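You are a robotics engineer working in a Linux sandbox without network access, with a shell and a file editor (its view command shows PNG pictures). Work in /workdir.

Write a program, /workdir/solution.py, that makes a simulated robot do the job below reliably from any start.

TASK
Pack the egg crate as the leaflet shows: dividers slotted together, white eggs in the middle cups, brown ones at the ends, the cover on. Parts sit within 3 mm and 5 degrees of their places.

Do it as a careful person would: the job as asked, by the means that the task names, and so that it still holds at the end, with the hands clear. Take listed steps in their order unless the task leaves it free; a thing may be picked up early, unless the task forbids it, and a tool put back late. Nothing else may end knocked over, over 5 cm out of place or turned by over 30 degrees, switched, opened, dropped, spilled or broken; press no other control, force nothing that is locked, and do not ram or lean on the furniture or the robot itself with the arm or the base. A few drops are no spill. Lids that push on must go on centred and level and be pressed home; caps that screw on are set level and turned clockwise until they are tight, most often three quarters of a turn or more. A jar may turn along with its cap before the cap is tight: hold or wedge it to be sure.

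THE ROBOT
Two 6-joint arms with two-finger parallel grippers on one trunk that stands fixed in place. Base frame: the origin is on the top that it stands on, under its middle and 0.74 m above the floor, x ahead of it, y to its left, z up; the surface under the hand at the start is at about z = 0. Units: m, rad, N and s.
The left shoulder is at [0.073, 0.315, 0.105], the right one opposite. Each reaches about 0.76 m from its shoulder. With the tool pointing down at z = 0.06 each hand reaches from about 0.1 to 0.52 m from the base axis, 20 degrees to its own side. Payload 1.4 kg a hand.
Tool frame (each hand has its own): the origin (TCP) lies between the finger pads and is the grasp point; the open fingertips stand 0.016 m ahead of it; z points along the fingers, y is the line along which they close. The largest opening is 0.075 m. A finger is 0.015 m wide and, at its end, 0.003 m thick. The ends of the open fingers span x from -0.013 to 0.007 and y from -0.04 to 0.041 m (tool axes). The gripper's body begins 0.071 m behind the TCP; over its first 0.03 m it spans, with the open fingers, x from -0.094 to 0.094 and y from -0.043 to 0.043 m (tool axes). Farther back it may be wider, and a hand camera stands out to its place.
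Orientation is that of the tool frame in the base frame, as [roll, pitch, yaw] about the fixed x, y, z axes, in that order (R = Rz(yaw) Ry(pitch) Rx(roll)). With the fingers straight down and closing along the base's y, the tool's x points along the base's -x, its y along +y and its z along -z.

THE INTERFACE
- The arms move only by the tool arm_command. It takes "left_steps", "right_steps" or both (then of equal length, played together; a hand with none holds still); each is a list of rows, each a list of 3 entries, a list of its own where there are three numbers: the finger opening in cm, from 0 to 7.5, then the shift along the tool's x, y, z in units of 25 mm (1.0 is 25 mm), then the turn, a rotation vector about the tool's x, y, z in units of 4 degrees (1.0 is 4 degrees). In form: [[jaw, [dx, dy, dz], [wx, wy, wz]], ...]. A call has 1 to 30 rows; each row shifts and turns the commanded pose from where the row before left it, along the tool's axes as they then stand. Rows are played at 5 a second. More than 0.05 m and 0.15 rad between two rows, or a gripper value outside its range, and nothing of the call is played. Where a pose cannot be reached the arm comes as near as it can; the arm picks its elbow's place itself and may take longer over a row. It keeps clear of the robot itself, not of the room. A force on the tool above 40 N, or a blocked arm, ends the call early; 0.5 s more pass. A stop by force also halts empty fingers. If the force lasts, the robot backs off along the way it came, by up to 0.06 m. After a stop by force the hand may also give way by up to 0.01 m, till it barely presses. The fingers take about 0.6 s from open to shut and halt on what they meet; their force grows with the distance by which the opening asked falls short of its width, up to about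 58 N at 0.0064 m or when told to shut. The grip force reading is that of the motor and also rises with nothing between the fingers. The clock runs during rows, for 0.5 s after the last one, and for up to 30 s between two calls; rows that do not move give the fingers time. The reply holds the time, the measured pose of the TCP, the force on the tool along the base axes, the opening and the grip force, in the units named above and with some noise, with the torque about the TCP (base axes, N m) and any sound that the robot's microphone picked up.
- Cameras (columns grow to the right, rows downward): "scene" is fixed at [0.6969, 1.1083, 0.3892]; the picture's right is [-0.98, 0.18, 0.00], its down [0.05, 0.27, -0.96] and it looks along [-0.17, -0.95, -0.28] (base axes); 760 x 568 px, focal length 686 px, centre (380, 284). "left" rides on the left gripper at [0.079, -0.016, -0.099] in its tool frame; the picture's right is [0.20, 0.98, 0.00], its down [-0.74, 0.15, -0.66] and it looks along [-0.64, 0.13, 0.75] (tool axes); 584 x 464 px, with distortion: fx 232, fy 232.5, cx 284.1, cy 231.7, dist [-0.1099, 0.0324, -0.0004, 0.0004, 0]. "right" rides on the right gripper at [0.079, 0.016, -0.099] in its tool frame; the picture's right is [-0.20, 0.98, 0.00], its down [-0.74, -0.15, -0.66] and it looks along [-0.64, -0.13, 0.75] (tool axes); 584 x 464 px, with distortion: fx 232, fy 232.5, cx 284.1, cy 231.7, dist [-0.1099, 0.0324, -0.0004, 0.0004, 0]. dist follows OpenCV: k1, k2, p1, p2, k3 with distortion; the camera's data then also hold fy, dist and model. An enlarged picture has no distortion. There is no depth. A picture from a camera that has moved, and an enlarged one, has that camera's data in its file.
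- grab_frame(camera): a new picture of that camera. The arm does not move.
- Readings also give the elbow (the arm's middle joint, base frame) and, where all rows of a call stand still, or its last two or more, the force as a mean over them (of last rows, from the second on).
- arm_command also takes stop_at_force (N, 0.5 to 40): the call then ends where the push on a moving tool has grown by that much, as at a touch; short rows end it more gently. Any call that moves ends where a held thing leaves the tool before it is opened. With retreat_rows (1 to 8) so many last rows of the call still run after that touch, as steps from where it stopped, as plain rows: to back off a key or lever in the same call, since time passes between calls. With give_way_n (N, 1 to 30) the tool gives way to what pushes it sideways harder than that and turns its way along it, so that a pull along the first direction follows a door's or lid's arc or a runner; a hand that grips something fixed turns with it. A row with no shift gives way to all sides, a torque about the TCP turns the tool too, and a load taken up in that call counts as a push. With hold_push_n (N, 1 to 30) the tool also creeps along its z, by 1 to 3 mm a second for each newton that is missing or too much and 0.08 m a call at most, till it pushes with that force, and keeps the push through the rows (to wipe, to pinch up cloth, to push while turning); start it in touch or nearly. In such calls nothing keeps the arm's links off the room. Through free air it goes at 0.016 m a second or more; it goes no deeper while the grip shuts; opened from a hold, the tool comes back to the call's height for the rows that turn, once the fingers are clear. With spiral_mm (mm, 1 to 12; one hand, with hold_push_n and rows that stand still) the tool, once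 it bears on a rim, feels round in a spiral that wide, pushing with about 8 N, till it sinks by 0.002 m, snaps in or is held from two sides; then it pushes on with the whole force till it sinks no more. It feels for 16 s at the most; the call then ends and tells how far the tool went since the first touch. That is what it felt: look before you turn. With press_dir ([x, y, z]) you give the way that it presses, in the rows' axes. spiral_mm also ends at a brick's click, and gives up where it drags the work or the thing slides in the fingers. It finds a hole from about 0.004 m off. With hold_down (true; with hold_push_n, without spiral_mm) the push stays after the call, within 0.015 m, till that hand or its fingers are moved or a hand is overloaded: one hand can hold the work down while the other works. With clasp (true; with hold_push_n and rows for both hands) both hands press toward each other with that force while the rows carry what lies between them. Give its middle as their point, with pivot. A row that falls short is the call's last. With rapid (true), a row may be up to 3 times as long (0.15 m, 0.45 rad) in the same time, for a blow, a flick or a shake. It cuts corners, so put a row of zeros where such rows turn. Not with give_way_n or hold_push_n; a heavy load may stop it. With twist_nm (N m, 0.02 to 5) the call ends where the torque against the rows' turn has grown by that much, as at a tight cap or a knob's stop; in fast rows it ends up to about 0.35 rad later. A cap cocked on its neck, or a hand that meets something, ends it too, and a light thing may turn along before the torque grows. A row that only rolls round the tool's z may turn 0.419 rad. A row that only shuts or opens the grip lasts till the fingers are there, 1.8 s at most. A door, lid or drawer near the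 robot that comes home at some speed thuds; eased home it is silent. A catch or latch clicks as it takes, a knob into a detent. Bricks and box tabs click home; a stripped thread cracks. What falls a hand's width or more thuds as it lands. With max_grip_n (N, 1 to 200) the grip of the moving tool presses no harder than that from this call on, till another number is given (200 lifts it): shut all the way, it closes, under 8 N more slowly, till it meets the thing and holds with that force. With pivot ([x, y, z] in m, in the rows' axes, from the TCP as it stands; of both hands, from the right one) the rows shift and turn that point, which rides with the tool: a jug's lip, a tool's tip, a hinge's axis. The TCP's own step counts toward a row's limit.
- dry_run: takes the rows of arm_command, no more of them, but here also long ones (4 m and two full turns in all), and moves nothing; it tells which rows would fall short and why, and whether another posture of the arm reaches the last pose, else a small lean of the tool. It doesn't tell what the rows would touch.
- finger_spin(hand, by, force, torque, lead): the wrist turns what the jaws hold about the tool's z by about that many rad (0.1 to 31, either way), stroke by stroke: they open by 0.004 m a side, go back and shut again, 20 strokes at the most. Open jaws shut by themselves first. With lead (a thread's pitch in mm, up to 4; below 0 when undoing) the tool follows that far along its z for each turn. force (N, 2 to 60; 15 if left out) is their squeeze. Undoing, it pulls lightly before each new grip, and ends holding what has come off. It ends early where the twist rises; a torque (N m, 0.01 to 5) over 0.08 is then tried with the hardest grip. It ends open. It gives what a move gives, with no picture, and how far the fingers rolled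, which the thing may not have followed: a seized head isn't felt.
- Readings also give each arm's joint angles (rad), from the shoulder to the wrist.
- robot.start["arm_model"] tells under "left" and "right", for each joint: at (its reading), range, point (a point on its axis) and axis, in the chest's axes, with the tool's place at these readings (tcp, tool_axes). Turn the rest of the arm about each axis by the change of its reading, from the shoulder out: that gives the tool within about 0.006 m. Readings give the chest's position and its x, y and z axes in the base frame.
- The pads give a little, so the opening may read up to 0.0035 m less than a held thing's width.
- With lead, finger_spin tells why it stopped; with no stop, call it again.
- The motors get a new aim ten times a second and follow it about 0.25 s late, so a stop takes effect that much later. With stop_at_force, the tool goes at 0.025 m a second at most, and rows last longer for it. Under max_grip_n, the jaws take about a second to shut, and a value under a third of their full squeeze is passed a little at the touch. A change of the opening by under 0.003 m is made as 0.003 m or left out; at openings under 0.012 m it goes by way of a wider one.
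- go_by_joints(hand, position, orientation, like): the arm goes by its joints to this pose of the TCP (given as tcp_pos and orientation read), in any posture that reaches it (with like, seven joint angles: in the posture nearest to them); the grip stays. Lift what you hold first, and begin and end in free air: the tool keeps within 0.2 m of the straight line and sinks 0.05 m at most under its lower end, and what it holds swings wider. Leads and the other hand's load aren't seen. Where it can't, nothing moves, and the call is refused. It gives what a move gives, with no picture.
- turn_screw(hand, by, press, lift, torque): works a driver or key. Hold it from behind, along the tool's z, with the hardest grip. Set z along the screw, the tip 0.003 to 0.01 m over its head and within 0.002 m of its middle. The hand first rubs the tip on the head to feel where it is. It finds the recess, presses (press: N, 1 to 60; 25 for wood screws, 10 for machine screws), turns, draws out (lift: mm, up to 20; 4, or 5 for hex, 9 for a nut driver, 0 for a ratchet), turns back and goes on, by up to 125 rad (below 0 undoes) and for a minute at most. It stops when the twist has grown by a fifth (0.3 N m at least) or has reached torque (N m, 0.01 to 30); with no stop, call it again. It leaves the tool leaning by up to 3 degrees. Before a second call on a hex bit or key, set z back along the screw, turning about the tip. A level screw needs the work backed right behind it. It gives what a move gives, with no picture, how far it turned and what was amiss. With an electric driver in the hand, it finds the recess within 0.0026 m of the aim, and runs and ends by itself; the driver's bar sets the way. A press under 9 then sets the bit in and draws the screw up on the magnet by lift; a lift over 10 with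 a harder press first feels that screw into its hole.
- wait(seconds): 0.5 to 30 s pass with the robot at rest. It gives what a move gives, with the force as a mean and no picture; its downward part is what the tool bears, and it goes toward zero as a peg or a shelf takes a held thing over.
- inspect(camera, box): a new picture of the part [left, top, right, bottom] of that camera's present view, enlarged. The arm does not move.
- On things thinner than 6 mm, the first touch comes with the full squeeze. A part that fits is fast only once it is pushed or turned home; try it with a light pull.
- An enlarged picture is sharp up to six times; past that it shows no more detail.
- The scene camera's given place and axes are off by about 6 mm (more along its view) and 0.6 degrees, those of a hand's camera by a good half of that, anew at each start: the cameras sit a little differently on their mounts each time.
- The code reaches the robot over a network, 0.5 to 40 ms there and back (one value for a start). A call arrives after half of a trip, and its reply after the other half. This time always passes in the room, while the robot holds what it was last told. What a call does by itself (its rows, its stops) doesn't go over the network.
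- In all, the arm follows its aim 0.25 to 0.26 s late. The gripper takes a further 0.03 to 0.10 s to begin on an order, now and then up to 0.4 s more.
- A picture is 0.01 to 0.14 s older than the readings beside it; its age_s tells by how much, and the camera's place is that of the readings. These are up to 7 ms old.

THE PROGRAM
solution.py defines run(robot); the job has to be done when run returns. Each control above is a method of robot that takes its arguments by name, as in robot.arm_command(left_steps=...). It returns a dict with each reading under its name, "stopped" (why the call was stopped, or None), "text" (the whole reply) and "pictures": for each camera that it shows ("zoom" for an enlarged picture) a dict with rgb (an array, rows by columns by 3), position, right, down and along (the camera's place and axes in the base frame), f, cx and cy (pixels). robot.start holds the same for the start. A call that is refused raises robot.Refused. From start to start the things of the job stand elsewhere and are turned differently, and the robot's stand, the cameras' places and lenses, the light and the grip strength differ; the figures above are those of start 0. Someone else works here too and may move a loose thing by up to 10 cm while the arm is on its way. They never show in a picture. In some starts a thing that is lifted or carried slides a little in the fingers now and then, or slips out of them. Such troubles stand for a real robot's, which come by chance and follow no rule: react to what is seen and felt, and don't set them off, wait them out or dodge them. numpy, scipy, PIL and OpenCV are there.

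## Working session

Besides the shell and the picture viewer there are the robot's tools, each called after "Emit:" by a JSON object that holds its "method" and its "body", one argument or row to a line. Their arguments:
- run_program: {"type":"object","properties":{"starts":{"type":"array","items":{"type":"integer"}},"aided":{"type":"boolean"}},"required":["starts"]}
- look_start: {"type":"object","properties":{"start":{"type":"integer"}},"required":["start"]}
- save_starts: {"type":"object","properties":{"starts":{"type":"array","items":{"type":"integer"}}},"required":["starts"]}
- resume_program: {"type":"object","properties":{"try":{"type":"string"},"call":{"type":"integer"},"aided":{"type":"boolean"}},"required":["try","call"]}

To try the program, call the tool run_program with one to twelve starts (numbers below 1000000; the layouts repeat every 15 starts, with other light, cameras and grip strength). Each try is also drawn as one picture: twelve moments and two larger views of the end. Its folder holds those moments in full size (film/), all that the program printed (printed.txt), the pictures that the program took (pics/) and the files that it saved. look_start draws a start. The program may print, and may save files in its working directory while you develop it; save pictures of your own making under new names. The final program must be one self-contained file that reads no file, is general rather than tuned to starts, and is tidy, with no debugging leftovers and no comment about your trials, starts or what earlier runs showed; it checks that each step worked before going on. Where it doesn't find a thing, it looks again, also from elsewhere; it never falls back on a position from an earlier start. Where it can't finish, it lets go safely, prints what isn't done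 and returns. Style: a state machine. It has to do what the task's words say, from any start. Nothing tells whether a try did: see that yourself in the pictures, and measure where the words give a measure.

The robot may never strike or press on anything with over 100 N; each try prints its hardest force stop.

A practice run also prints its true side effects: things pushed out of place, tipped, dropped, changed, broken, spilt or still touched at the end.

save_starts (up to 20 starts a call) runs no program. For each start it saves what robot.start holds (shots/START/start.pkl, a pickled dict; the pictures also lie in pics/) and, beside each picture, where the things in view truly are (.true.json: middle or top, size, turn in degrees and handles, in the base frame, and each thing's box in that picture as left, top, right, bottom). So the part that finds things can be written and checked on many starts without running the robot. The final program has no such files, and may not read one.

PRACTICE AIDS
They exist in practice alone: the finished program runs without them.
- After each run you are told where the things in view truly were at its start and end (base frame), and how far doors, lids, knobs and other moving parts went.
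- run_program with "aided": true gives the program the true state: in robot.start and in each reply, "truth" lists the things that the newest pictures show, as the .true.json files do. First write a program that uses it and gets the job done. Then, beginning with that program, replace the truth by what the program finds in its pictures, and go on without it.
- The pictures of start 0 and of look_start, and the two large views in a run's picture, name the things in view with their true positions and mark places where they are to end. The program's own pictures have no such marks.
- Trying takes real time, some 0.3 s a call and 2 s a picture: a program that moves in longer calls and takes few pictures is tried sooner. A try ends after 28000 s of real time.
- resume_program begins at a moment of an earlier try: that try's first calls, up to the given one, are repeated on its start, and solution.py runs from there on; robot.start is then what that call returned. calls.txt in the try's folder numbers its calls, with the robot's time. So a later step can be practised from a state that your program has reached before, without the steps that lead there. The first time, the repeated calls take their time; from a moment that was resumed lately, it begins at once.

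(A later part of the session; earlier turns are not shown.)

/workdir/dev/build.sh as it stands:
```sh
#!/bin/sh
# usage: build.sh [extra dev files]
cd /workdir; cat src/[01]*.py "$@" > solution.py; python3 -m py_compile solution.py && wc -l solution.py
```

```bash
cd /workdir && cat src/11_plan*
```

```text
# ---------------------------------------------------------------- choosing holds

class Handling:
    """One way to take a kind of thing. `holds` are tool poses in its frame, each with a cost; `turns` are
    the turns that leave the thing looking the same. In mm are given: its `width` between the fingers, their
    `opening` before the grip and at its `release`, the `lift` that frees it and the `least` room for the hand."""

    def __init__(self, holds, width, opening, release, lift, least=1, turns=2, force=200):
        self.holds, self.costs = np.array([T for T, _ in holds]), np.array([cost for _, cost in holds])
        self.turns = np.array([flat(0, 0, 2 * math.pi * k / turns) for k in range(turns)])
        self.width, self.opening, self.release, self.lift, self.least = mm(width, opening, release, lift, least)
        self.force = force

    def lift_for(self, place):
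        return 85 * MM if place.kind == "cover" else self.lift


def pinch(tip, R):
    """The tool pose with these axes whose fingertips reach down to this point."""
    return pose(R, tip - R[:, 2] * TIP + Z * 6 * MM * abs(R[2, 0]))


def egg_holds(cost):
    """Across the widest part of the shell, from above to well below it."""
    axes = [down(0, tilt) for tilt in np.arange(-90, 131, 10) * DEG]
    return [(pose(R, mm(0, 0, 3.5) - R @ mm(-3.5, 0, 8)), cost) for R in axes]


def tilts(low, high):
    return np.arange(low, high + 1, 5) * DEG


BY_EDGE = Handling([(pinch(mm(x, 0, 13), down(0, tilt)), abs(x) / 125)
                    for tilt in tilts(-15, 45) for x in (0, -8, 8, -15, 15)],
                   width=4, opening=34, release=12, lift=55)
BY_SHELL = Handling(egg_holds(0), width=43, opening=60, release=52, lift=55, turns=24, force=14)
BY_SHELL_TIGHTLY = Handling(egg_holds(1), width=43, opening=50, release=50, lift=55, least=-4, turns=24, force=14)
BY_HANDLE = Handling([(pinch(mm(x, 0, 77), down(0, tilt)), abs(x) / 40)
                      for tilt in tilts(-20, 35) for x in (0, 8, -8)],
                     width=16, opening=44, release=40, lift=45)
BY_HANDLE_FROM_AFAR = Handling([(pinch(mm(x, 0, 78), down(0, tilt)), abs(x) / 40)
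                                for tilt in tilts(0, 70) for x in (0, -8, -20)],
                               width=16, opening=44, release=40, lift=45)
BY_SLAT = Handling([(pinch(mm(x, 0, 58), down(0, tilt)), 0.6 + abs(x) / 60)
                    for tilt in tilts(0, 65) for x in (-50, -62, -74)],
                   width=26, opening=48, release=44, lift=40, least=3)
BY_END = Handling([(pinch(mm(x, y, 50), down(math.pi / 2, tilt)), 1.5)
                   for tilt in tilts(0, 55) for x in (-101.5, 101.5) for y in (-34, -28, -22, 30, 38)],
                  width=6, opening=30, release=26, lift=40, least=3)
BY_SIDE = Handling([(pinch(mm(x, y, 56), down(0, tilt)), 1.8 + abs(x) / 100)
                    for tilt in tilts(0, 65) for x in (0, -25, -50) for y in (-63.5, 63.5)],
                   width=22, opening=44, release=40, lift=40, least=3)
# The first ways bring a thing to its goal; the others will do to bring it nearer.
HANDLINGS = {"long": [BY_EDGE], "short": [BY_EDGE],
             "white": [BY_SHELL, BY_SHELL_TIGHTLY], "brown": [BY_SHELL, BY_SHELL_TIGHTLY],
             "cover": [BY_HANDLE, BY_HANDLE_FROM_AFAR, BY_SLAT, BY_END, BY_SIDE]}
# Under this cost no other way is looked for.
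EASY = 2.2


def leans(thing):
    """The ways in which a thing may rest on its way, the upright one first: an egg may lean in a cup."""
    angles = np.array([0, 15, -15, 30, -30, 45, -45] if thing.name in EGGS else [0]) * DEG
    return [leaning(turn(Y * lean)) for lean in angles]


class Plan:
    """Which arm takes which thing by which hold, and in which place and pose it leaves it."""

    def __init__(self, cost, arm, thing, handling, hold, place, rest):
        self.cost, self.arm, self.thing, self.handling, self.hold = cost, arm, thing, handling, hold
        self.origin, self.place, self.rest = thing.T, place, rest


def cheapest(plans):
    return min((plan for plan in plans if plan and np.isfinite(plan.cost)), key=lambda plan: plan.cost, default=None)


def likeness(tools, others, scale):
    """For each tool pose, about how many of the others lie within this scale of it."""
    miss = (tools[:, None] - np.reshape(others, (-1, 4, 4))) * (0.2, 0.2, 0.2, 1)
    return np.exp(-(miss ** 2).sum((2, 3)) / scale ** 2).sum(1)


class Planner:
    """Rates tool poses by the room that the joints and the hand have there."""

    def __init__(self, world):
        self.world, self.failed = world, []

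    def rate(self, arm, tools, width, lift, bodies, least, enough=8 * MM, pivot=None):
        """The cost of coming down to each of these tool poses; infinite where it can't be done."""
        shape, tools = tools.shape[:-2], tools.reshape(-1, 4, 4)
        q = arm.joints(tools)
        cost, some = np.full(len(tools), np.inf), np.flatnonzero(slack(q) > 0.06)
        cost[some] = 2 * np.maximum(0, 0.45 - slack(q[some])) + 0.15 * np.abs(q[some, 4:]).sum(1)
        cost[some] += 3 * np.maximum(0, STRETCHED + 0.25 - q[some, 2])
        cost[some] += 0.6 * np.maximum(0, np.arccos(-tools[some, 2, 2].clip(-1, 1)) - 10 * DEG)
        cost[some] += 0.4 * likeness(tools[some], self.failed, 60 * MM)
        cost[some] += np.interp(arm.own_room(tools[some], width), mm(40, 80), (2.5, 0))
        tight, bodies = np.zeros(len(tools)), [*bodies, PARKED[-arm.side]]
        for height in (0, 20 * MM, lift):
            if len(some):
                raised = arm.hovering(tools[some], height, pivot)
                clear = arm.clearance(raised, width, bodies, cap=enough + height / 2)
                tight[some] = np.maximum(tight[some], 1 - (clear - height / 4) / enough)
                cost[some] += 2 * likeness(raised, arm.refused, 50 * MM)
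                fits = (clear > least) & (slack(arm.joints(raised)) > 0.03)
                cost[some[~fits]], some = np.inf, some[fits]
        return (cost + tight).reshape(shape)

    def put_costs(self, arm, thing, handling, holds, place):
        """The cost of putting the thing in a place, for each of the holds and each of its turns."""
        tools, middle = place.T @ handling.turns @ holds[:, None], place.T[:3, 3]
        least, bodies = min(handling.least, 0.0) / 4 + 0.5 * MM, self.world.standing(thing)
        cost = self.rate(arm, tools, handling.release, handling.lift_for(place), bodies, least, pivot=middle)
        return cost + np.linalg.norm(middle - shoulder(arm.side))

    def pick_costs(self, arm, thing, T, handling):
        """The cost of taking a thing at pose T, for each of the holds and each of its turns."""
        tools = T @ handling.turns @ handling.holds[:, None]
        bodies = self.world.standing(thing) + ([Body(thing.shape, T)] if thing is self.world.cover else [])
        askew = 4 * tools[..., 2, 1] ** 2
        return self.rate(arm, tools, handling.opening, handling.lift, bodies, handling.least) + askew

    def plan(self, thing, T, handlings, places, lean=np.eye(4)):
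        """The cheapest way to take a thing from pose T to one of these places, each given with a cost."""
        plans = []
        for arm, handling in itertools.product(self.world.arms, handlings):
            pick = self.pick_costs(arm, thing, T, handling)
            some = np.flatnonzero(np.isfinite(pick).any(1))
            for place, extra in places if len(some) else ():
                put = self.put_costs(arm, thing, handling, lean @ handling.holds[some], place)
                total = handling.costs[some] + pick[some].min(1) + put.min(1) + extra
                k = total.argmin()
                hold = handling.turns[pick[some[k]].argmin()] @ handling.holds[some[k]]
                rest = place.T @ handling.turns[put[k].argmin()] @ lean
                plans.append(Plan(total[k], arm, thing, handling, hold, place, rest))
        return cheapest(plans)

    def can_take(self, thing):
        return any(np.isfinite(self.pick_costs(arm, thing, thing.T, handling)).any()
                   for arm in self.world.arms for handling in HANDLINGS[thing.name])

    def direct(self, thing, goals, T=None):
        """A plan that takes a thing straight to one of its goals, or None."""
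        for handling in HANDLINGS[thing.name][:2 if thing.name in EGGS else 1]:
            if plan := self.plan(thing, thing.T if T is None else T, [handling], goals):
                return plan

    def by_way_of(self, thing, rests, goals):
        """A plan that takes a thing to one of these rests from which it can go on to a goal, or None.
        Its cost is that of both moves."""
        plans = []
        for lean in leans(thing):
            left = rests
            while plan := self.plan(thing, thing.T, HANDLINGS[thing.name], left, lean):
                if onward := self.direct(thing, goals, plan.rest):
                    plan.cost += onward.cost + 0.5
                    plans.append(plan)
                    break
                left = [rest for rest in left if rest[0] is not plan.place]
        return cheapest(plans)

    def seat(self, arm, handling, places):
        """The best of these places for the load as it lies in the hand and the turn that it gets there, or None."""
        hold, options = inv(arm.load.offset), [(np.inf, None, None)]
        squared = flat(0, 0, math.atan2(hold[0, 1], hold[1, 1]) * (arm.load.name in EGGS))
        for n, lean in enumerate(leans(arm.load)):
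            for place, extra in places:
                costs = self.put_costs(arm, arm.load, handling, (lean @ squared @ hold)[None], place)[0]
                spin = handling.turns[costs.argmin()] @ lean @ squared
                options.append((costs.min() + extra + (n and 1.5 + n / 10), place, spin))
            cost, place, spin = min(options, key=lambda option: option[0])
            if cost < EASY:
                break
        return (place, spin) if np.isfinite(cost) else None

    # ---- the cover, where it stands too far away

    def table_spots(self, views, count=40):
        """Places for the cover, each with a cost, that show as bare table and are in easy reach."""
        world, cover = self.world, self.world.cover
        grid = np.array([[(x, y, 0.0) for y in np.arange(-0.9, 1.1, 0.01)] for x in np.arange(0.1, 1.0, 0.01)])
        bare, bodies = np.zeros(grid.shape[:2], bool), world.standing(cover)
        for view in views:
            bare |= Tones(view, world.occluders(view)).bare(grid)
        bare = cv2.morphologyEx(bare.astype(np.uint8), cv2.MORPH_CLOSE, np.ones((3, 3))) > 0
        bare |= np.all(np.abs(apply(inv(cover.T), grid)) < mm(125, 95, 50), axis=-1) & (not cover.fallen)
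        for body in bodies:
            bare &= body.distance(grid + Z * 4 * MM, 30 * MM) > 25 * MM
        middles = grid[::3, ::3][bare[::3, ::3]]
        spots = np.reshape([flat(x, y, yaw) for x, y, _ in middles for yaw in np.arange(12) * 15 * DEG], (-1, 4, 4))
        outline = np.array([(x, y, 0, 1) for x in np.linspace(-0.105, 0.105, 9) for y in np.linspace(-0.075, 0.075, 7)])
        cells = np.round(((spots @ outline.T)[:, :2].swapaxes(1, 2) - grid[0, 0, :2]) / 0.01).astype(int)
        cells = np.clip(cells + 1, 0, bare.shape)
        spots = spots[np.pad(bare[:-1, :-1], 1)[cells[..., 0], cells[..., 1]].all(1)]
        tools = spots[:, None] @ BY_HANDLE.turns @ pinch(mm(0, 0, 115), down(0, 15 * DEG))
        ease = np.max([slack(arm.joints(tools)).max(1) for arm in world.arms], axis=0)
        costs = np.linalg.norm(spots[:, :3, 3] - cover.at, axis=1) + 3 * np.maximum(0, 0.4 - ease)
        chosen = []
        for k in np.argsort(costs):
            apart = (distance_between(spots[k], spots[i]) > 70 * MM for i in chosen)
            if ease[k] > 0.15 and len(chosen) < count and all(apart):
                chosen.append(k)
        return [(Place(Table, "spot", spots[k]), costs[k]) for k in chosen]

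    def hook(self):
        """An arm, its tool's pose on the cover and a pull that draws the cover nearer."""
        world, cover, options = self.world, self.world.cover, []
        bodies = world.standing(cover)
        outline = apply(cover.T, cover.shape.points[cover.shape.points[:, 2] < 10 * MM])
        tips = apply(cover.T, [mm(x, s * y, z) for x in range(-80, 81, 20) for y in (18, 24, 32) for s in (-1, 1)
                               for z in (59, 62, 65)])
        for arm, aside in itertools.product(world.arms, (0, 20 * DEG, -20 * DEG)):
            toward = unit(turn(Z * aside) @ (shoulder(arm.side) - cover.at) * (1, 1, 0))
            ways = [(tilt, roll) for tilt in tilts(20, 70) for roll in (0, -math.pi / 2, math.pi / 2)]
            axes = [down(math.atan2(-toward[1], -toward[0]), tilt) @ turn(Z * roll) for tilt, roll in ways]
            tools = np.array([[pose(R, tip - R[:, 2] * TIP) for R in axes] for tip in tips])
            cost = self.rate(arm, tools, 0.0, 40 * MM, bodies + [cover.body()], 0.0, enough=4 * MM)
            cost += [tilt + 0.1 * abs(roll) for tilt, roll in ways]
            cost += 8 * np.abs(np.cross(tips - cover.at, toward)[:, 2:]) + 120 * tips[:, 2:] + abs(aside)
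            tools, cost = tools[np.isfinite(cost)], cost[np.isfinite(cost)]
            for length in mm(30, 50, 70) if len(tools) else ():
                if min(body.distance(outline + toward * length, 30 * MM).min() for body in bodies) < 12 * MM:
                    break
                catches = arm.clearance(pose(p=toward * 18 * MM) @ tools, 0.0, [cover.body()]) < 0
                at_end = self.rate(arm, pose(p=toward * length) @ tools, 0.0, 40 * MM, bodies, 6 * MM)
                total = np.where(catches, cost, np.inf) + at_end
                options.append((total.min() - 15 * length, arm, inv(cover.T) @ tools[total.argmin()], toward * length))
        best = min(options, key=lambda option: option[0], default=[np.inf])
        if not np.isfinite(best[0]):
            raise Setback("the cover is out of reach")
        return best[1:]
```

```bash
cd /workdir && cat src/14_job*
```

```text
# ---------------------------------------------------------------- the job

# The setbacks and the seconds allowed since a thing last reached its goal.
MOST_SETBACKS, PATIENCE = 16, 900
MOST_STEPS, MOST_RESEATS = 300, 12


class Job:
    """The state machine: each state is a method that returns the next state."""

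    def __init__(self, robot):
        self.world = World(robot)
        self.survey, self.planner = Survey(self.world), Planner(self.world)
        self.scout = Scout(self.world, self.survey)
        self.hands = Hands(self.world, self.survey, self.scout)
        self.plan, self.arm, self.unfound, self.inspected = None, None, None, False
        self.setbacks, self.reseats, self.last_success = 0, 0, self.world.time

    def run(self):
        state = self.search
        for step in itertools.count():
            try:
                state = state()
            except (Setback, self.world.robot.Refused) as trouble:
                print(f"Setback: {trouble}.")
                self.setbacks += 1
                state = None if state == self.retire else self.recover
            if state is None:
                return self.report()
            if state == self.choose and self.stalled() or self.setbacks > 2 * MOST_SETBACKS or step > MOST_STEPS:
                state = self.retire

    def stalled(self):
        return self.setbacks > MOST_SETBACKS or self.world.time > self.last_success + PATIENCE

    def open_goals(self):
        return [goal for goal in self.world.goals if not self.fills(self.world.occupant(goal), goal)]

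    def strays(self):
        return [egg for egg in self.world.named(*EGGS) if egg in self.survey.strays]

    def fills(self, thing, goal):
        return thing is not None and goal in self.world.goals and thing.name == goal.kind

    def free(self, places, thing, cost=0.0):
        """Those of the places that are empty and take this thing, each with a cost."""
        kinds = (thing.name, "egg") if thing.name in EGGS else (thing.name,)
        return [(place, cost) for place in places if place.kind in kinds and self.world.occupant(place) is None]

    def plan_for(self, thing):
        """A plan that takes a thing to its goal, or to a rest from which it gets there more easily."""
        world, planner, goals = self.world, self.planner, self.free(self.world.goals, thing)
        plan = planner.direct(thing, goals)
        if plan and (plan.cost < EASY or thing.name not in EGGS):
            return plan
        rests = self.free(world.cups + world.slots, thing) + (goals if thing.name in EGGS else [])
        if thing is world.cover and planner.can_take(thing):
            rests = planner.table_spots(self.scout.views_toward(thing))
        return cheapest([plan, planner.by_way_of(thing, rests, goals)])

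    # ---- states

    def search(self):
        """Looks about until every thing is found, or there is nowhere left to look from."""
        for view in self.scout.views(self.arm):
            self.survey.take_in(view)
            if not self.survey.missing():
                break
        self.unfound = self.survey.missing()
        for thing in self.world.named(*DIVIDERS):
            self.judge(thing)
        return self.choose

    def choose(self):
        """Decides on the next thing to move, in the leaflet's order."""
        world, goals = self.world, self.open_goals()
        if not goals:
            return self.retire
        if self.survey.missing() != self.unfound:
            return self.search
        if self.arm and self.arm.load:
            return self.put
        if world.cover.fallen and world.covered():
            return self.uncover
        if not world.crate.known:
            self.unfound = None
            raise Setback("the crate isn't found")
        kind = goals[0].kind
        if kind == "cover" and not self.inspected:
            return self.inspect
        if kind in EGGS and self.strays():
            return self.examine
        things = [thing for thing in world.named(*(EGG_COUNT if kind in EGGS else [kind]))
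                  if thing.known and not self.fills(thing, thing.place)]
        things.sort(key=lambda thing: (thing.place is not None, thing.name != "white"))
        for thing in things:
            self.plan = self.plan_for(thing)
            if self.plan:
                return self.take
        if kind == "cover" and things:
            return self.drag
        self.unfound = None
        self.survey.strays.update(things)
        raise Setback(f"no {kind} one can be brought to its place")

    def examine(self):
        """Finds out how an egg rests that isn't where it was put."""
        egg = self.strays()[0]
        self.scout.examine(egg)
        self.judge(egg)
        return self.choose

    def take(self):
        """Picks the planned thing up; a hold that fails is less likely to be chosen again."""
        self.arm = self.plan.arm
        try:
            self.hands.take(self.plan)
        except Setback:
            self.planner.failed.append(self.plan.thing.T @ self.plan.hold)
            raise
        return self.put

    def put(self):
        """Puts the load in its planned place, or in another if it has come to lie otherwise in the hand."""
        world, arm, handling, load = self.world, self.arm, self.plan.handling, self.arm.load
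        places = [(self.plan.place, 0.0)]
        if self.plan.place in world.goals:
            places += self.free(world.goals, load, cost=2.0)
        places += self.free(world.cups + world.slots, load, cost=6.0)
        seat = self.planner.seat(arm, handling, [entry for entry in places if entry[0].holder.known])
        if seat is None:
            self.planner.failed.append(self.plan.origin @ self.plan.hold)
            self.hands.put_back(self.plan)
            raise Setback(f"there is no way to put the {load.name} one in")
        self.inspected &= load is world.cover
        self.hands.put(self.plan, *seat)
        self.judge(load)
        if self.fills(load, load.place):
            self.setbacks, self.last_success = 0, world.time
        return self.choose

    def judge(self, thing):
        """Takes a thing's place from it if it doesn't sit well there, so that it is put in anew."""
        if thing.place in self.world.goals and not sits(thing, thing.place) and self.reseats < MOST_RESEATS:
            print(f"The {thing.name} one doesn't sit well.")
            thing.place, self.reseats = None, self.reseats + 1

    def uncover(self):
        """Sets a fallen cover aside, so that what lies under it can be looked over."""
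        cover = self.world.cover
        spots = self.planner.table_spots(self.scout.views_toward(cover))
        self.plan = self.planner.by_way_of(cover, spots, self.free(self.world.goals, cover))
        if self.plan is None:
            cover.found = False
            raise Setback("the cover can't be taken off the crate")
        return self.take

    def drag(self):
        """Draws the cover nearer, since no hand can take it where it stands."""
        self.arm, hook, pull = self.planner.hook()
        self.hands.drag(self.arm, hook, pull)
        return self.choose

    def inspect(self):
        """Looks the packed crate over from two sides before the cover goes on."""
        world, crate = self.world, self.world.crate
        for egg in world.named(*EGGS):
            egg.loosen(about(spread(0.0, 4 * DEG), -EGG_PIVOT))
        for self.arm in self.scout.visit(crate, crate.at + Z * 38 * MM, 2):
            self.hands.look(self.arm.camera, crate, *world.contents(crate), enlarge=True, dim=False)
        for thing in world.contents(crate):
            self.judge(thing)
        self.inspected = True
        return self.choose

    def recover(self):
        """Finds out what the hand still holds and gets it clear."""
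        backed = [arm for arm in self.world.arms if arm.back_off()]
        arm = self.arm
        if arm is not None:
            if arm.load and not self.hands.holds(arm, self.plan.handling):
                arm.load.lose()
                arm.load, self.inspected = None, False
            if arm.at[2] < 0.12 and arm not in backed:
                self.hands.lift(arm, 50 * MM)
        return self.choose

    def retire(self):
        """Leaves the hands empty and clear."""
        if self.arm is not None:
            if self.arm.load:
                self.hands.put_back(self.plan)
            self.scout.raise_arm(self.arm)

    def report(self):
        left = [goal.kind for goal in self.open_goals()]
        print(f"Not done: {', '.join(left)} not in place." if left else "The crate is packed.")


def run(robot):
    Job(robot).run()
```

```bash
cd /workdir && cp -r src bak/src_065 && sh dev/build.sh && grep -n "truth\|open(" solution.py | head; md5sum solution.py
```

```text
2565 solution.py
f891ab245068f332abb725005ef9be9d  solution.py
```

Emit:
{"method": "run_program", "body": {
  "starts": [66,67,68,69,70,71,72,73,74,75]
}}

```text
start 66: the program ran to its end; ended at 469 s after 377 calls; force stops 0; side effects: none; picture: runs/066_start66/film.png
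truly, at the start (base frame, m): egg crate middle [0.451, 0.149, 0.014], turned 54.0 degrees; long divider middle [0.583, 0.435, 0.019], turned -135.0 degrees; short divider middle [0.52, 0.499, 0.019], turned -135.0 degrees; short divider middle [0.552, 0.467, 0.019], turned -135.0 degrees; brown hen egg middle [0.211, 0.015, 0.038], turned -135.0 degrees; white hen egg middle [0.267, 0.07, 0.038], turned -135.0 degrees; brown hen egg middle [0.156, -0.04, 0.038], turned -135.0 degrees; brown hen egg middle [0.264, 0.327, 0.028], turned 132.0 degrees; white hen egg middle [0.101, 0.015, 0.038], turned -135.0 degrees; brown hen egg middle [0.156, 0.07, 0.038], turned -135.0 degrees; crate cover middle [0.735, 0.329, 0.047], turned -61.0 degrees; leaflet middle [0.507, -0.114, 0.133], turned -133.0 degrees
truly, at the end (base frame, m): egg crate middle [0.451, 0.149, 0.014], turned 54.0 degrees; long divider middle [0.451, 0.149, 0.024], turned -126.0 degrees; short divider middle [0.469, 0.173, 0.024], turned 144.0 degrees; short divider middle [0.433, 0.124, 0.024], turned 144.0 degrees; brown hen egg middle [0.44, 0.083, 0.041], turned -66.0 degrees; white hen egg middle [0.427, 0.167, 0.041], turned -81.0 degrees; brown hen egg middle [0.511, 0.18, 0.041], turned -51.0 degrees; brown hen egg middle [0.391, 0.118, 0.041], turned 139.0 degrees; white hen egg middle [0.475, 0.131, 0.041], turned 39.0 degrees; brown hen egg middle [0.462, 0.215, 0.041], turned -141.0 degrees; crate cover middle [0.449, 0.149, 0.058], turned -126.0 degrees; leaflet middle [0.507, -0.114, 0.133], turned -133.0 degrees
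The crate is packed.

start 67: the program ran to its end; ended at 494 s after 389 calls; force stops 0; side effects: none; picture: runs/066_start67/film.png
truly, at the start (base frame, m): egg crate middle [0.435, 0.182, 0.014], turned 41.0 degrees; long divider middle [0.583, 0.364, 0.019], turned -135.0 degrees; short divider middle [0.52, 0.428, 0.019], turned -135.0 degrees; short divider middle [0.552, 0.396, 0.019], turned -135.0 degrees; brown hen egg middle [0.211, -0.056, 0.038], turned -135.0 degrees; white hen egg middle [0.267, -0.001, 0.038], turned -135.0 degrees; brown hen egg middle [0.156, -0.111, 0.038], turned -135.0 degrees; brown hen egg middle [0.211, 0.054, 0.038], turned -135.0 degrees; white hen egg middle [0.101, -0.056, 0.038], turned -135.0 degrees; brown hen egg middle [0.156, -0.001, 0.038], turned -135.0 degrees; crate cover middle [0.774, 0.342, 0.047], turned 122.0 degrees; leaflet middle [0.525, -0.143, 0.133], turned -131.0 degrees
truly, at the end (base frame, m): egg crate middle [0.435, 0.182, 0.014], turned 41.0 degrees; long divider middle [0.435, 0.182, 0.024], turned -139.0 degrees; short divider middle [0.457, 0.202, 0.024], turned 131.0 degrees; short divider middle [0.413, 0.162, 0.024], turned 131.0 degrees; brown hen egg middle [0.41, 0.12, 0.041], turned -79.0 degrees; white hen egg middle [0.455, 0.159, 0.041], turned -93.0 degrees; brown hen egg middle [0.5, 0.198, 0.041], turned -84.0 degrees; brown hen egg middle [0.37, 0.165, 0.041], turned -79.0 degrees; white hen egg middle [0.415, 0.204, 0.041], turned -63.0 degrees; brown hen egg middle [0.461, 0.244, 0.041], turned -79.0 degrees; crate cover middle [0.435, 0.182, 0.058], turned 41.0 degrees; leaflet middle [0.525, -0.143, 0.133], turned -131.0 degrees
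Setback: the left arm stopped: stopped in row 6 (left hand): the held thing left the tool; the commanded pose is now the measured one.
The crate is packed.

start 68: the program ran to its end; ended at 734 s after 545 calls; force stops 0; side effects: none; picture: runs/066_start68/film.png
truly, at the start (base frame, m): egg crate middle [0.277, 0.104, 0.014], turned 13.0 degrees; long divider middle [0.305, 0.32, 0.019], turned -90.0 degrees; short divider middle [0.215, 0.32, 0.019], turned -90.0 degrees; short divider middle [0.26, 0.32, 0.019], turned -90.0 degrees; brown hen egg middle [0.499, -0.245, 0.022], turned 99.0 degrees; white hen egg middle [0.339, -0.162, 0.038], turned -90.0 degrees; brown hen egg middle [0.248, -0.386, 0.021], turned -68.0 degrees; brown hen egg middle [0.261, -0.162, 0.038], turned -90.0 degrees; white hen egg middle [0.261, -0.318, 0.038], turned -90.0 degrees; brown hen egg middle [0.261, -0.24, 0.038], turned -90.0 degrees; crate cover middle [0.465, 0.387, 0.047], turned 133.0 degrees; leaflet middle [0.618, -0.171, 0.133], turned -93.0 degrees
truly, at the end (base frame, m): egg crate middle [0.278, 0.102, 0.014], turned 14.0 degrees; long divider middle [0.278, 0.102, 0.024], turned -166.0 degrees; short divider middle [0.307, 0.109, 0.024], turned 104.0 degrees; short divider middle [0.249, 0.095, 0.024], turned 104.0 degrees; brown hen egg middle [0.227, 0.058, 0.041], turned -40.0 degrees; white hen egg middle [0.285, 0.073, 0.041], turned -61.0 degrees; brown hen egg middle [0.343, 0.087, 0.041], turned 50.0 degrees; brown hen egg middle [0.213, 0.116, 0.041], turned -62.0 degrees; white hen egg middle [0.271, 0.131, 0.041], turned 14.0 degrees; brown hen egg middle [0.329, 0.146, 0.041], turned -16.0 degrees; crate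 cover middle [0.277, 0.103, 0.058], turned -166.0 degrees; leaflet middle [0.618, -0.171, 0.133], turned -93.0 degrees
Setback: the brown one doesn't go in.
Setback: the brown one doesn't go in.
Setback: the brown one doesn't go in.
Setback: things have moved.
Setback: things have moved.
Setback: the brown one doesn't go in.
Setback: things have moved.
Setback: the brown one doesn't go in.
Setback: things have moved.
Setback: things have moved.
The brown one doesn't sit well.
The brown one doesn't sit well.
The crate is packed.

start 69: the program ran to its end; ended at 480 s after 384 calls; force stops 0; side effects: none; picture: runs/066_start69/film.png
truly, at the start (base frame, m): egg crate middle [0.428, 0.185, 0.014], turned -59.0 degrees; long divider middle [0.583, 0.364, 0.019], turned -135.0 degrees; short divider middle [0.52, 0.428, 0.019], turned -135.0 degrees; short divider middle [0.552, 0.396, 0.019], turned -135.0 degrees; brown hen egg middle [0.211, -0.056, 0.038], turned -135.0 degrees; white hen egg middle [0.267, -0.001, 0.038], turned -135.0 degrees; brown hen egg middle [0.156, -0.111, 0.038], turned -135.0 degrees; brown hen egg middle [0.332, 0.161, 0.023], turned -90.0 degrees; white hen egg middle [0.101, -0.056, 0.038], turned -135.0 degrees; brown hen egg middle [0.156, -0.001, 0.038], turned -135.0 degrees; crate cover middle [0.734, 0.197, 0.047], turned 47.0 degrees; leaflet middle [0.527, -0.087, 0.133], turned -136.0 degrees
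truly, at the end (base frame, m): egg crate middle [0.428, 0.185, 0.014], turned -59.0 degrees; long divider middle [0.428, 0.185, 0.024], turned 121.0 degrees; short divider middle [0.443, 0.159, 0.024], turned -149.0 degrees; short divider middle [0.412, 0.211, 0.024], turned -149.0 degrees; brown hen egg middle [0.422, 0.252, 0.041], turned -89.0 degrees; white hen egg middle [0.402, 0.17, 0.041], turned -89.0 degrees; brown hen egg middle [0.434, 0.118, 0.041], turned -73.0 degrees; brown hen egg middle [0.485, 0.149, 0.041], turned 127.0 degrees; white hen egg middle [0.453, 0.201, 0.041], turned -73.0 degrees; brown hen egg middle [0.371, 0.221, 0.041], turned -73.0 degrees; crate cover middle [0.428, 0.185, 0.058], turned -59.0 degrees
The crate is packed.

start 70: the program ran to its end; ended at 632 s after 450 calls; force stops 0; side effects: none; picture: runs/066_start70/film.png
truly, at the start (base frame, m): egg crate middle [0.49, 0.213, 0.014], turned 150.0 degrees; long divider middle [0.619, 0.4, 0.019], turned -135.0 degrees; short divider middle [0.555, 0.463, 0.019], turned -135.0 degrees; short divider middle [0.587, 0.431, 0.019], turned -135.0 degrees; brown hen egg middle [0.247, -0.021, 0.038], turned -135.0 degrees; white hen egg middle [0.302, 0.035, 0.038], turned -135.0 degrees; brown hen egg middle [0.195, -0.168, 0.021], turned -12.0 degrees; brown hen egg middle [0.247, 0.09, 0.038], turned -135.0 degrees; white hen egg middle [0.136, -0.021, 0.038], turned -135.0 degrees; brown hen egg middle [0.192, 0.035, 0.038], turned -135.0 degrees; crate cover middle [0.819, 0.236, 0.047], turned -84.0 degrees; leaflet middle [0.495, -0.159, 0.133], turned -143.0 degrees
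truly, at the end (base frame, m): egg crate middle [0.49, 0.213, 0.014], turned 150.0 degrees; long divider middle [0.49, 0.213, 0.024], turned 150.0 degrees; short divider middle [0.516, 0.198, 0.024], turned -120.0 degrees; short divider middle [0.464, 0.228, 0.024], turned -120.0 degrees; brown hen egg middle [0.526, 0.157, 0.041], turned -64.0 degrees; white hen egg middle [0.475, 0.187, 0.041], turned -75.0 degrees; brown hen egg middle [0.557, 0.208, 0.041], turned 25.0 degrees; brown hen egg middle [0.423, 0.217, 0.041], turned -76.0 degrees; white hen egg middle [0.505, 0.238, 0.041], turned -44.0 degrees; brown hen egg middle [0.453, 0.269, 0.041], turned -60.0 degrees; crate cover middle [0.489, 0.212, 0.058], turned 150.0 degrees; leaflet middle [0.495, -0.159, 0.133], turned -143.0 degrees
Setback: the right arm finds no free way.
Setback: the right arm finds no free way.
The brown one doesn't sit well.
The crate is packed.

start 71: the program ran to its end; ended at 592 s after 400 calls; force stops 0; side effects: none; picture: runs/066_start71/film.png
truly, at the start (base frame, m): egg crate middle [0.334, 0.289, 0.014], turned -134.0 degrees; long divider middle [0.513, 0.506, 0.019], turned -135.0 degrees; short divider middle [0.449, 0.569, 0.019], turned -135.0 degrees; short divider middle [0.481, 0.537, 0.019], turned -135.0 degrees; brown hen egg middle [0.141, 0.086, 0.038], turned -135.0 degrees; white hen egg middle [0.196, 0.141, 0.038], turned -135.0 degrees; brown hen egg middle [0.086, 0.03, 0.038], turned -135.0 degrees; brown hen egg middle [0.141, 0.196, 0.038], turned -135.0 degrees; white hen egg middle [0.03, 0.086, 0.038], turned -135.0 degrees; brown hen egg middle [0.086, 0.141, 0.038], turned -135.0 degrees; crate cover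 middle [0.635, 0.395, 0.047], turned -13.0 degrees; leaflet middle [0.372, -0.007, 0.133], turned -141.0 degrees
truly, at the end (base frame, m): egg crate middle [0.334, 0.289, 0.014], turned -134.0 degrees; long divider middle [0.334, 0.288, 0.024], turned -134.0 degrees; short divider middle [0.355, 0.31, 0.024], turned 136.0 degrees; short divider middle [0.313, 0.267, 0.024], turned 136.0 degrees; brown hen egg middle [0.314, 0.225, 0.041], turned -74.0 degrees; white hen egg middle [0.312, 0.31, 0.041], turned -120.0 degrees; brown hen egg middle [0.397, 0.311, 0.041], turned 16.0 degrees; brown hen egg middle [0.271, 0.267, 0.041], turned 121.0 degrees; white hen egg middle [0.356, 0.268, 0.041], turned 14.0 degrees; brown hen egg middle [0.354, 0.353, 0.041], turned -84.0 degrees; crate cover middle [0.335, 0.289, 0.058], turned 46.0 degrees; leaflet middle [0.372, -0.007, 0.133], turned -141.0 degrees
The crate is packed.

start 72: the program ran to its end; ended at 458 s after 354 calls; force stops 0; side effects: none; picture: runs/066_start72/film.png
truly, at the start (base frame, m): egg crate middle [0.487, 0.18, 0.014], turned 22.0 degrees; long divider middle [0.583, 0.435, 0.019], turned -135.0 degrees; short divider middle [0.52, 0.499, 0.019], turned -135.0 degrees; short divider middle [0.552, 0.467, 0.019], turned -135.0 degrees; brown hen egg middle [0.211, 0.015, 0.038], turned -135.0 degrees; white hen egg middle [0.267, 0.07, 0.038], turned -135.0 degrees; brown hen egg middle [0.116, -0.125, 0.028], turned -101.0 degrees; brown hen egg middle [0.211, 0.125, 0.038], turned -135.0 degrees; white hen egg middle [0.101, 0.015, 0.038], turned -135.0 degrees; brown hen egg middle [0.156, 0.07, 0.038], turned -135.0 degrees; crate cover middle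 [0.719, 0.362, 0.047], turned 87.0 degrees; leaflet middle [0.558, -0.073, 0.133], turned -134.0 degrees
truly, at the end (base frame, m): egg crate middle [0.487, 0.18, 0.014], turned 22.0 degrees; long divider middle [0.487, 0.18, 0.024], turned -158.0 degrees; short divider middle [0.515, 0.191, 0.024], turned 112.0 degrees; short divider middle [0.459, 0.168, 0.024], turned 112.0 degrees; brown hen egg middle [0.554, 0.174, 0.041], turned -98.0 degrees; white hen egg middle [0.475, 0.208, 0.041], turned -115.0 degrees; brown hen egg middle [0.42, 0.185, 0.041], turned -98.0 degrees; brown hen egg middle [0.443, 0.13, 0.041], turned -128.0 degrees; white hen egg middle [0.498, 0.152, 0.041], turned -8.0 degrees; brown hen egg middle [0.531, 0.23, 0.041], turned -67.0 degrees; crate cover middle [0.487, 0.18, 0.058], turned 22.0 degrees
The crate is packed.

start 73: the program ran to its end; ended at 524 s after 410 calls; force stops 0; side effects: none; picture: runs/066_start73/film.png
truly, at the start (base frame, m): egg crate middle [0.329, 0.21, 0.014], turned 101.0 degrees; long divider middle [0.583, 0.364, 0.019], turned -135.0 degrees; short divider middle [0.52, 0.428, 0.019], turned -135.0 degrees; short divider middle [0.552, 0.396, 0.019], turned -135.0 degrees; brown hen egg middle [0.211, -0.056, 0.038], turned -135.0 degrees; white hen egg middle [0.267, -0.001, 0.038], turned -135.0 degrees; brown hen egg middle [0.253, -0.202, 0.028], turned -48.0 degrees; brown hen egg middle [0.211, 0.054, 0.038], turned -135.0 degrees; white hen egg middle [0.101, -0.056, 0.038], turned -135.0 degrees; brown hen egg middle [0.156, -0.001, 0.038], turned -135.0 degrees; crate cover middle [0.724, 0.17, 0.047], turned -125.0 degrees; leaflet middle [0.522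, -0.124, 0.133], turned -135.0 degrees
truly, at the end (base frame, m): egg crate middle [0.329, 0.21, 0.014], turned 101.0 degrees; long divider middle [0.329, 0.21, 0.024], turned 101.0 degrees; short divider middle [0.334, 0.18, 0.024], turned -169.0 degrees; short divider middle [0.323, 0.239, 0.024], turned -169.0 degrees; brown hen egg middle [0.347, 0.274, 0.041], turned -94.0 degrees; white hen egg middle [0.299, 0.204, 0.041], turned -112.0 degrees; brown hen egg middle [0.311, 0.146, 0.041], turned 5.0 degrees; brown hen egg middle [0.288, 0.263, 0.041], turned -142.0 degrees; white hen egg middle [0.358, 0.216, 0.041], turned -79.0 degrees; brown hen egg middle [0.37, 0.157, 0.041], turned -94.0 degrees; crate cover middle [0.328, 0.21, 0.058], turned -79.0 degrees; leaflet middle [0.522, -0.124, 0.133], turned -135.0 degrees
The brown one doesn't sit well.
The crate is packed.

start 74: the program ran to its end; ended at 616 s after 461 calls; force stops 0; side effects: none; picture: runs/066_start74/film.png
truly, at the start (base frame, m): egg crate middle [0.357, 0.267, 0.014], turned -80.0 degrees; long divider middle [0.583, 0.435, 0.019], turned -135.0 degrees; short divider middle [0.52, 0.499, 0.019], turned -135.0 degrees; short divider middle [0.552, 0.467, 0.019], turned -135.0 degrees; brown hen egg middle [0.211, 0.015, 0.038], turned -135.0 degrees; white hen egg middle [0.267, 0.07, 0.038], turned -135.0 degrees; brown hen egg middle [0.001, -0.131, 0.021], turned -111.0 degrees; brown hen egg middle [0.243, 0.188, 0.021], turned 21.0 degrees; white hen egg middle [0.101, 0.015, 0.038], turned -135.0 degrees; brown hen egg middle [0.156, 0.07, 0.038], turned -135.0 degrees; crate cover middle [0.752, 0.213, 0.047], turned 165.0 degrees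; leaflet middle [0.48, -0.094, 0.133], turned -134.0 degrees
truly, at the end (base frame, m): egg crate middle [0.357, 0.267, 0.014], turned -80.0 degrees; long divider middle [0.358, 0.267, 0.024], turned 100.0 degrees; short divider middle [0.363, 0.237, 0.024], turned -170.0 degrees; short divider middle [0.352, 0.297, 0.024], turned -170.0 degrees; brown hen egg middle [0.339, 0.203, 0.041], turned -110.0 degrees; white hen egg middle [0.328, 0.262, 0.041], turned -124.0 degrees; brown hen egg middle [0.376, 0.331, 0.041], turned 166.0 degrees; brown hen egg middle [0.398, 0.214, 0.041], turned -115.0 degrees; white hen egg middle [0.387, 0.273, 0.041], turned -4.0 degrees; brown hen egg middle [0.317, 0.321, 0.041], turned -94.0 degrees; crate cover middle [0.357, 0.267, 0.058], turned 101.0 degrees; leaflet middle [0.48, -0.094, 0.133], turned -134.0 degrees
The crate is packed.

start 75: the program ran to its end; ended at 493 s after 386 calls; force stops 0; side effects: none; picture: runs/066_start75/film.png
truly, at the start (base frame, m): egg crate middle [0.414, 0.224, 0.014], turned 123.0 degrees; long divider middle [0.619, 0.4, 0.019], turned -135.0 degrees; short divider middle [0.555, 0.463, 0.019], turned -135.0 degrees; short divider middle [0.587, 0.431, 0.019], turned -135.0 degrees; brown hen egg middle [0.247, -0.021, 0.038], turned -135.0 degrees; white hen egg middle [0.302, 0.035, 0.038], turned -135.0 degrees; brown hen egg middle [0.192, -0.076, 0.038], turned -135.0 degrees; brown hen egg middle [0.247, 0.09, 0.038], turned -135.0 degrees; white hen egg middle [0.136, -0.021, 0.038], turned -135.0 degrees; brown hen egg middle [0.192, 0.035, 0.038], turned -135.0 degrees; crate cover middle [0.762, 0.174, 0.047], turned -95.0 degrees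; leaflet middle [0.516, -0.177, 0.133], turned -133.0 degrees
truly, at the end (base frame, m): egg crate middle [0.415, 0.224, 0.014], turned 123.0 degrees; long divider middle [0.415, 0.224, 0.024], turned 123.0 degrees; short divider middle [0.431, 0.198, 0.024], turned -147.0 degrees; short divider middle [0.399, 0.249, 0.024], turned -147.0 degrees; brown hen egg middle [0.422, 0.157, 0.041], turned -88.0 degrees; white hen egg middle [0.39, 0.208, 0.041], turned -98.0 degrees; brown hen egg middle [0.473, 0.19, 0.041], turned -71.0 degrees; brown hen egg middle [0.357, 0.258, 0.041], turned -102.0 degrees; white hen egg middle [0.44, 0.24, 0.041], turned -71.0 degrees; brown hen egg middle [0.407, 0.29, 0.041], turned -87.0 degrees; crate cover middle [0.413, 0.225, 0.058], turned -57.0 degrees; leaflet middle [0.516, -0.177, 0.133], turned -133.0 degrees
Setback: things have moved.
The crate is packed.
```

```bash
cd /workdir && ls runs/066_start68 && ls runs/066_start68/film | head -20 && cat runs/066_start68/printed.txt && sed -n 1,84p src/04_parts.py
```

```text
calls.txt
film
film.png
pics
printed.txt
solution.py
00_0s.png
01_33s.png
02_56s.png
03_91s.png
04_135s.png
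05_172s.png
06_242s.png
07_304s.png
08_417s.png
09_579s.png
10_647s.png
11_734s.png
Setback: the brown one doesn't go in.
Setback: the brown one doesn't go in.
Setback: the brown one doesn't go in.
Setback: things have moved.
Setback: things have moved.
Setback: the brown one doesn't go in.
Setback: things have moved.
Setback: the brown one doesn't go in.
Setback: things have moved.
Setback: things have moved.
The brown one doesn't sit well.
The brown one doesn't sit well.
The crate is packed.

# ---------------------------------------------------------------- the parts

CRATE_FEET, FLOOR_Z, WALL_Z = mm(3, 8, 24)
HALF_LENGTH = {"long": 91.5 * MM, "short": 61.5 * MM}
CRATE_CUPS = [mm(x, y, 38) for x in (-60, 0, 60) for y in (-30, 30)]
BOARD_CUPS = [mm(x, y, 38) for x in (-78, 0, 78) for y in (-39, 39)]
# Divider frames lie in the middle of the lower edge, x along the divider.
RACK_SLOTS = [("long", flat(0, 45 * MM, 0, 6 * MM)), ("short", flat(0, 0, 0, 6 * MM)),
              ("short", flat(0, -45 * MM, 0, 6 * MM))]
CRATE_SLOTS = [("long", flat(0, 0, 0, FLOOR_Z)), ("short", flat(-30 * MM, 0, math.pi / 2, FLOOR_Z)),
               ("short", flat(30 * MM, 0, math.pi / 2, FLOOR_Z))]


def crate_shape():
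    shape = Shape().box(mm(-107, 107), mm(-77, 77), mm(0.7, 7.4), WOOD)
    shape.box(mm(-88, 88), mm(-58, 58), mm(1, 8), FLOOR, 0)
    for s in (-1, 1):
        shape.box(mm(-97, 97), s * mm(62.5, 67), mm(7, 24), WOOD)
        shape.box(s * mm(92.5, 97), mm(-67, 67), mm(7, 24), WOOD)
        for span in (mm(-92.5, -32.7), mm(-27.3, 27.3), mm(32.7, 92.5)):
            shape.box(span, s * mm(58, 62.5), mm(7, 24), WOOD)
        for span in (mm(-62.5, -2.7), mm(2.7, 62.5)):
            shape.box(s * mm(88, 92.5), span, mm(7, 24), WOOD)
    for x, y, _ in CRATE_CUPS:
        shape.ring(x, y, *mm(15.5, 21, 8, 21))
    return shape


def divider_shape(kind):
    shape, end = Shape(), HALF_LENGTH[kind] / MM - 0.15
    teeth = [(-end, -32.6), (-27.4, 27.4), (32.6, end)] if kind == "long" else [(-end, -2.6), (2.6, end)]
    outlines = [[(-end, 0), (end, 0), (end, 12.5), (-end, 12.5)]]
    outlines += [[(a, 12.5), (b, 12.5), (b, 23.4), (b - 2.6, 26), (a + 2.6, 26), (a, 23.4)] for a, b in teeth]
    for outline in outlines:
        shape.hull([mm(x, y, z if kind == "long" else 26 - z) for x, z in outline for y in (-2, 2)], TEAK, 3 * MM, 8)
    return shape


def rack_shape():
    shape = Shape().box(mm(-40, 40), mm(-65, 65), mm(0.5, 5.6), WOOD)
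    for y, s, t in itertools.product((-45, 0, 45), (-1, 1), (-1, 1)):
        shape.box(s * mm(12.2, 23.7), mm(y + 3.4 * t, y + 10.9 * t), mm(5.6, 13.8), WOOD)
    return shape


def board_shape():
    shape = Shape().box(mm(-115, 115), mm(-71.5, 71.5), mm(0.5, 5.8), WOOD)
    for x, y, _ in BOARD_CUPS:
        shape.ring(x, y, *mm(15.5, 21, 6, 19))
    return shape


def cover_shape():
    shape = Shape()
    wall = ((0, 0), (0, 66), (6, 66), (6, 2.6), (3, 0))
    for s in (-1, 1):
        shape.hull([mm(x, s * (74.5 - d), z) for x in (-104.5, 104.5) for d, z in wall], WOOD)
        shape.hull([mm(s * (104.5 - d), y, z) for y in (-74.5, 74.5) for d, z in wall], WOOD)
        shape.box(mm(-104.4, 104.4), s * mm(52.6, 74.4), mm(66, 70.8), WOOD)
    shape.box(mm(-104.4, 104.4), mm(-12.9, 12.9), mm(66, 70.8), WOOD)
    return shape.box(mm(-39.2, 39.2), mm(-7.4, 7.4), mm(70.8, 92.2), HANDLE)


def leaflet_shape():
    """A tent of card; it is known by the drawings on its face."""
    side = ((-97, 0), (-97, 4), (52, 266), (58, 264), (97, 0))
    shape = Shape().hull([mm(x, y, z) for x in (-210, 210) for y, z in side], PAPER, 0)
    up, out = unit([0, 149, 262]), unit([0, -262, 149])
    for drawing in (((56, 15), (56, 113), (194.5, 113), (194.5, 15)),
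                    ((-95, 47), (-93, 78), (-60, 127), (39, 94), (40, 67), (7, 13)),
                    ((-199, 47), (-198, 68), (-177, 100), (-109, 77), (-109, 57), (-131, 25)),
                    ((-199, 182), (-177, 221), (-109, 199), (-131, 159))):
        shape.hull([mm(x, -97, 4) + (s * up + d * out) * MM for x, s in drawing for d in (-1, 0.2)], FLOOR, 6 * MM)
    return shape


SHAPES = {"leaflet": leaflet_shape(), "cover": cover_shape(), "crate": crate_shape(), "board": board_shape(),
          "rack": rack_shape(), "long": divider_shape("long"), "short": divider_shape("short"),
          "brown": EggShape(BROWN), "white": EggShape(WHITE), "egg": EggShape(BROWN)}
EGG_COUNT = {"white": 2, "brown": 4}
# The bench stands against a wall. The board and the rack are screwed down lengthwise, this far from it.
WALL = Shape().box((0, 0.5), (-2, 2), (-0.1, 1.5), PAPER, 0)
FROM_WALL = {"board": 475 * MM, "rack": 515 * MM}
```

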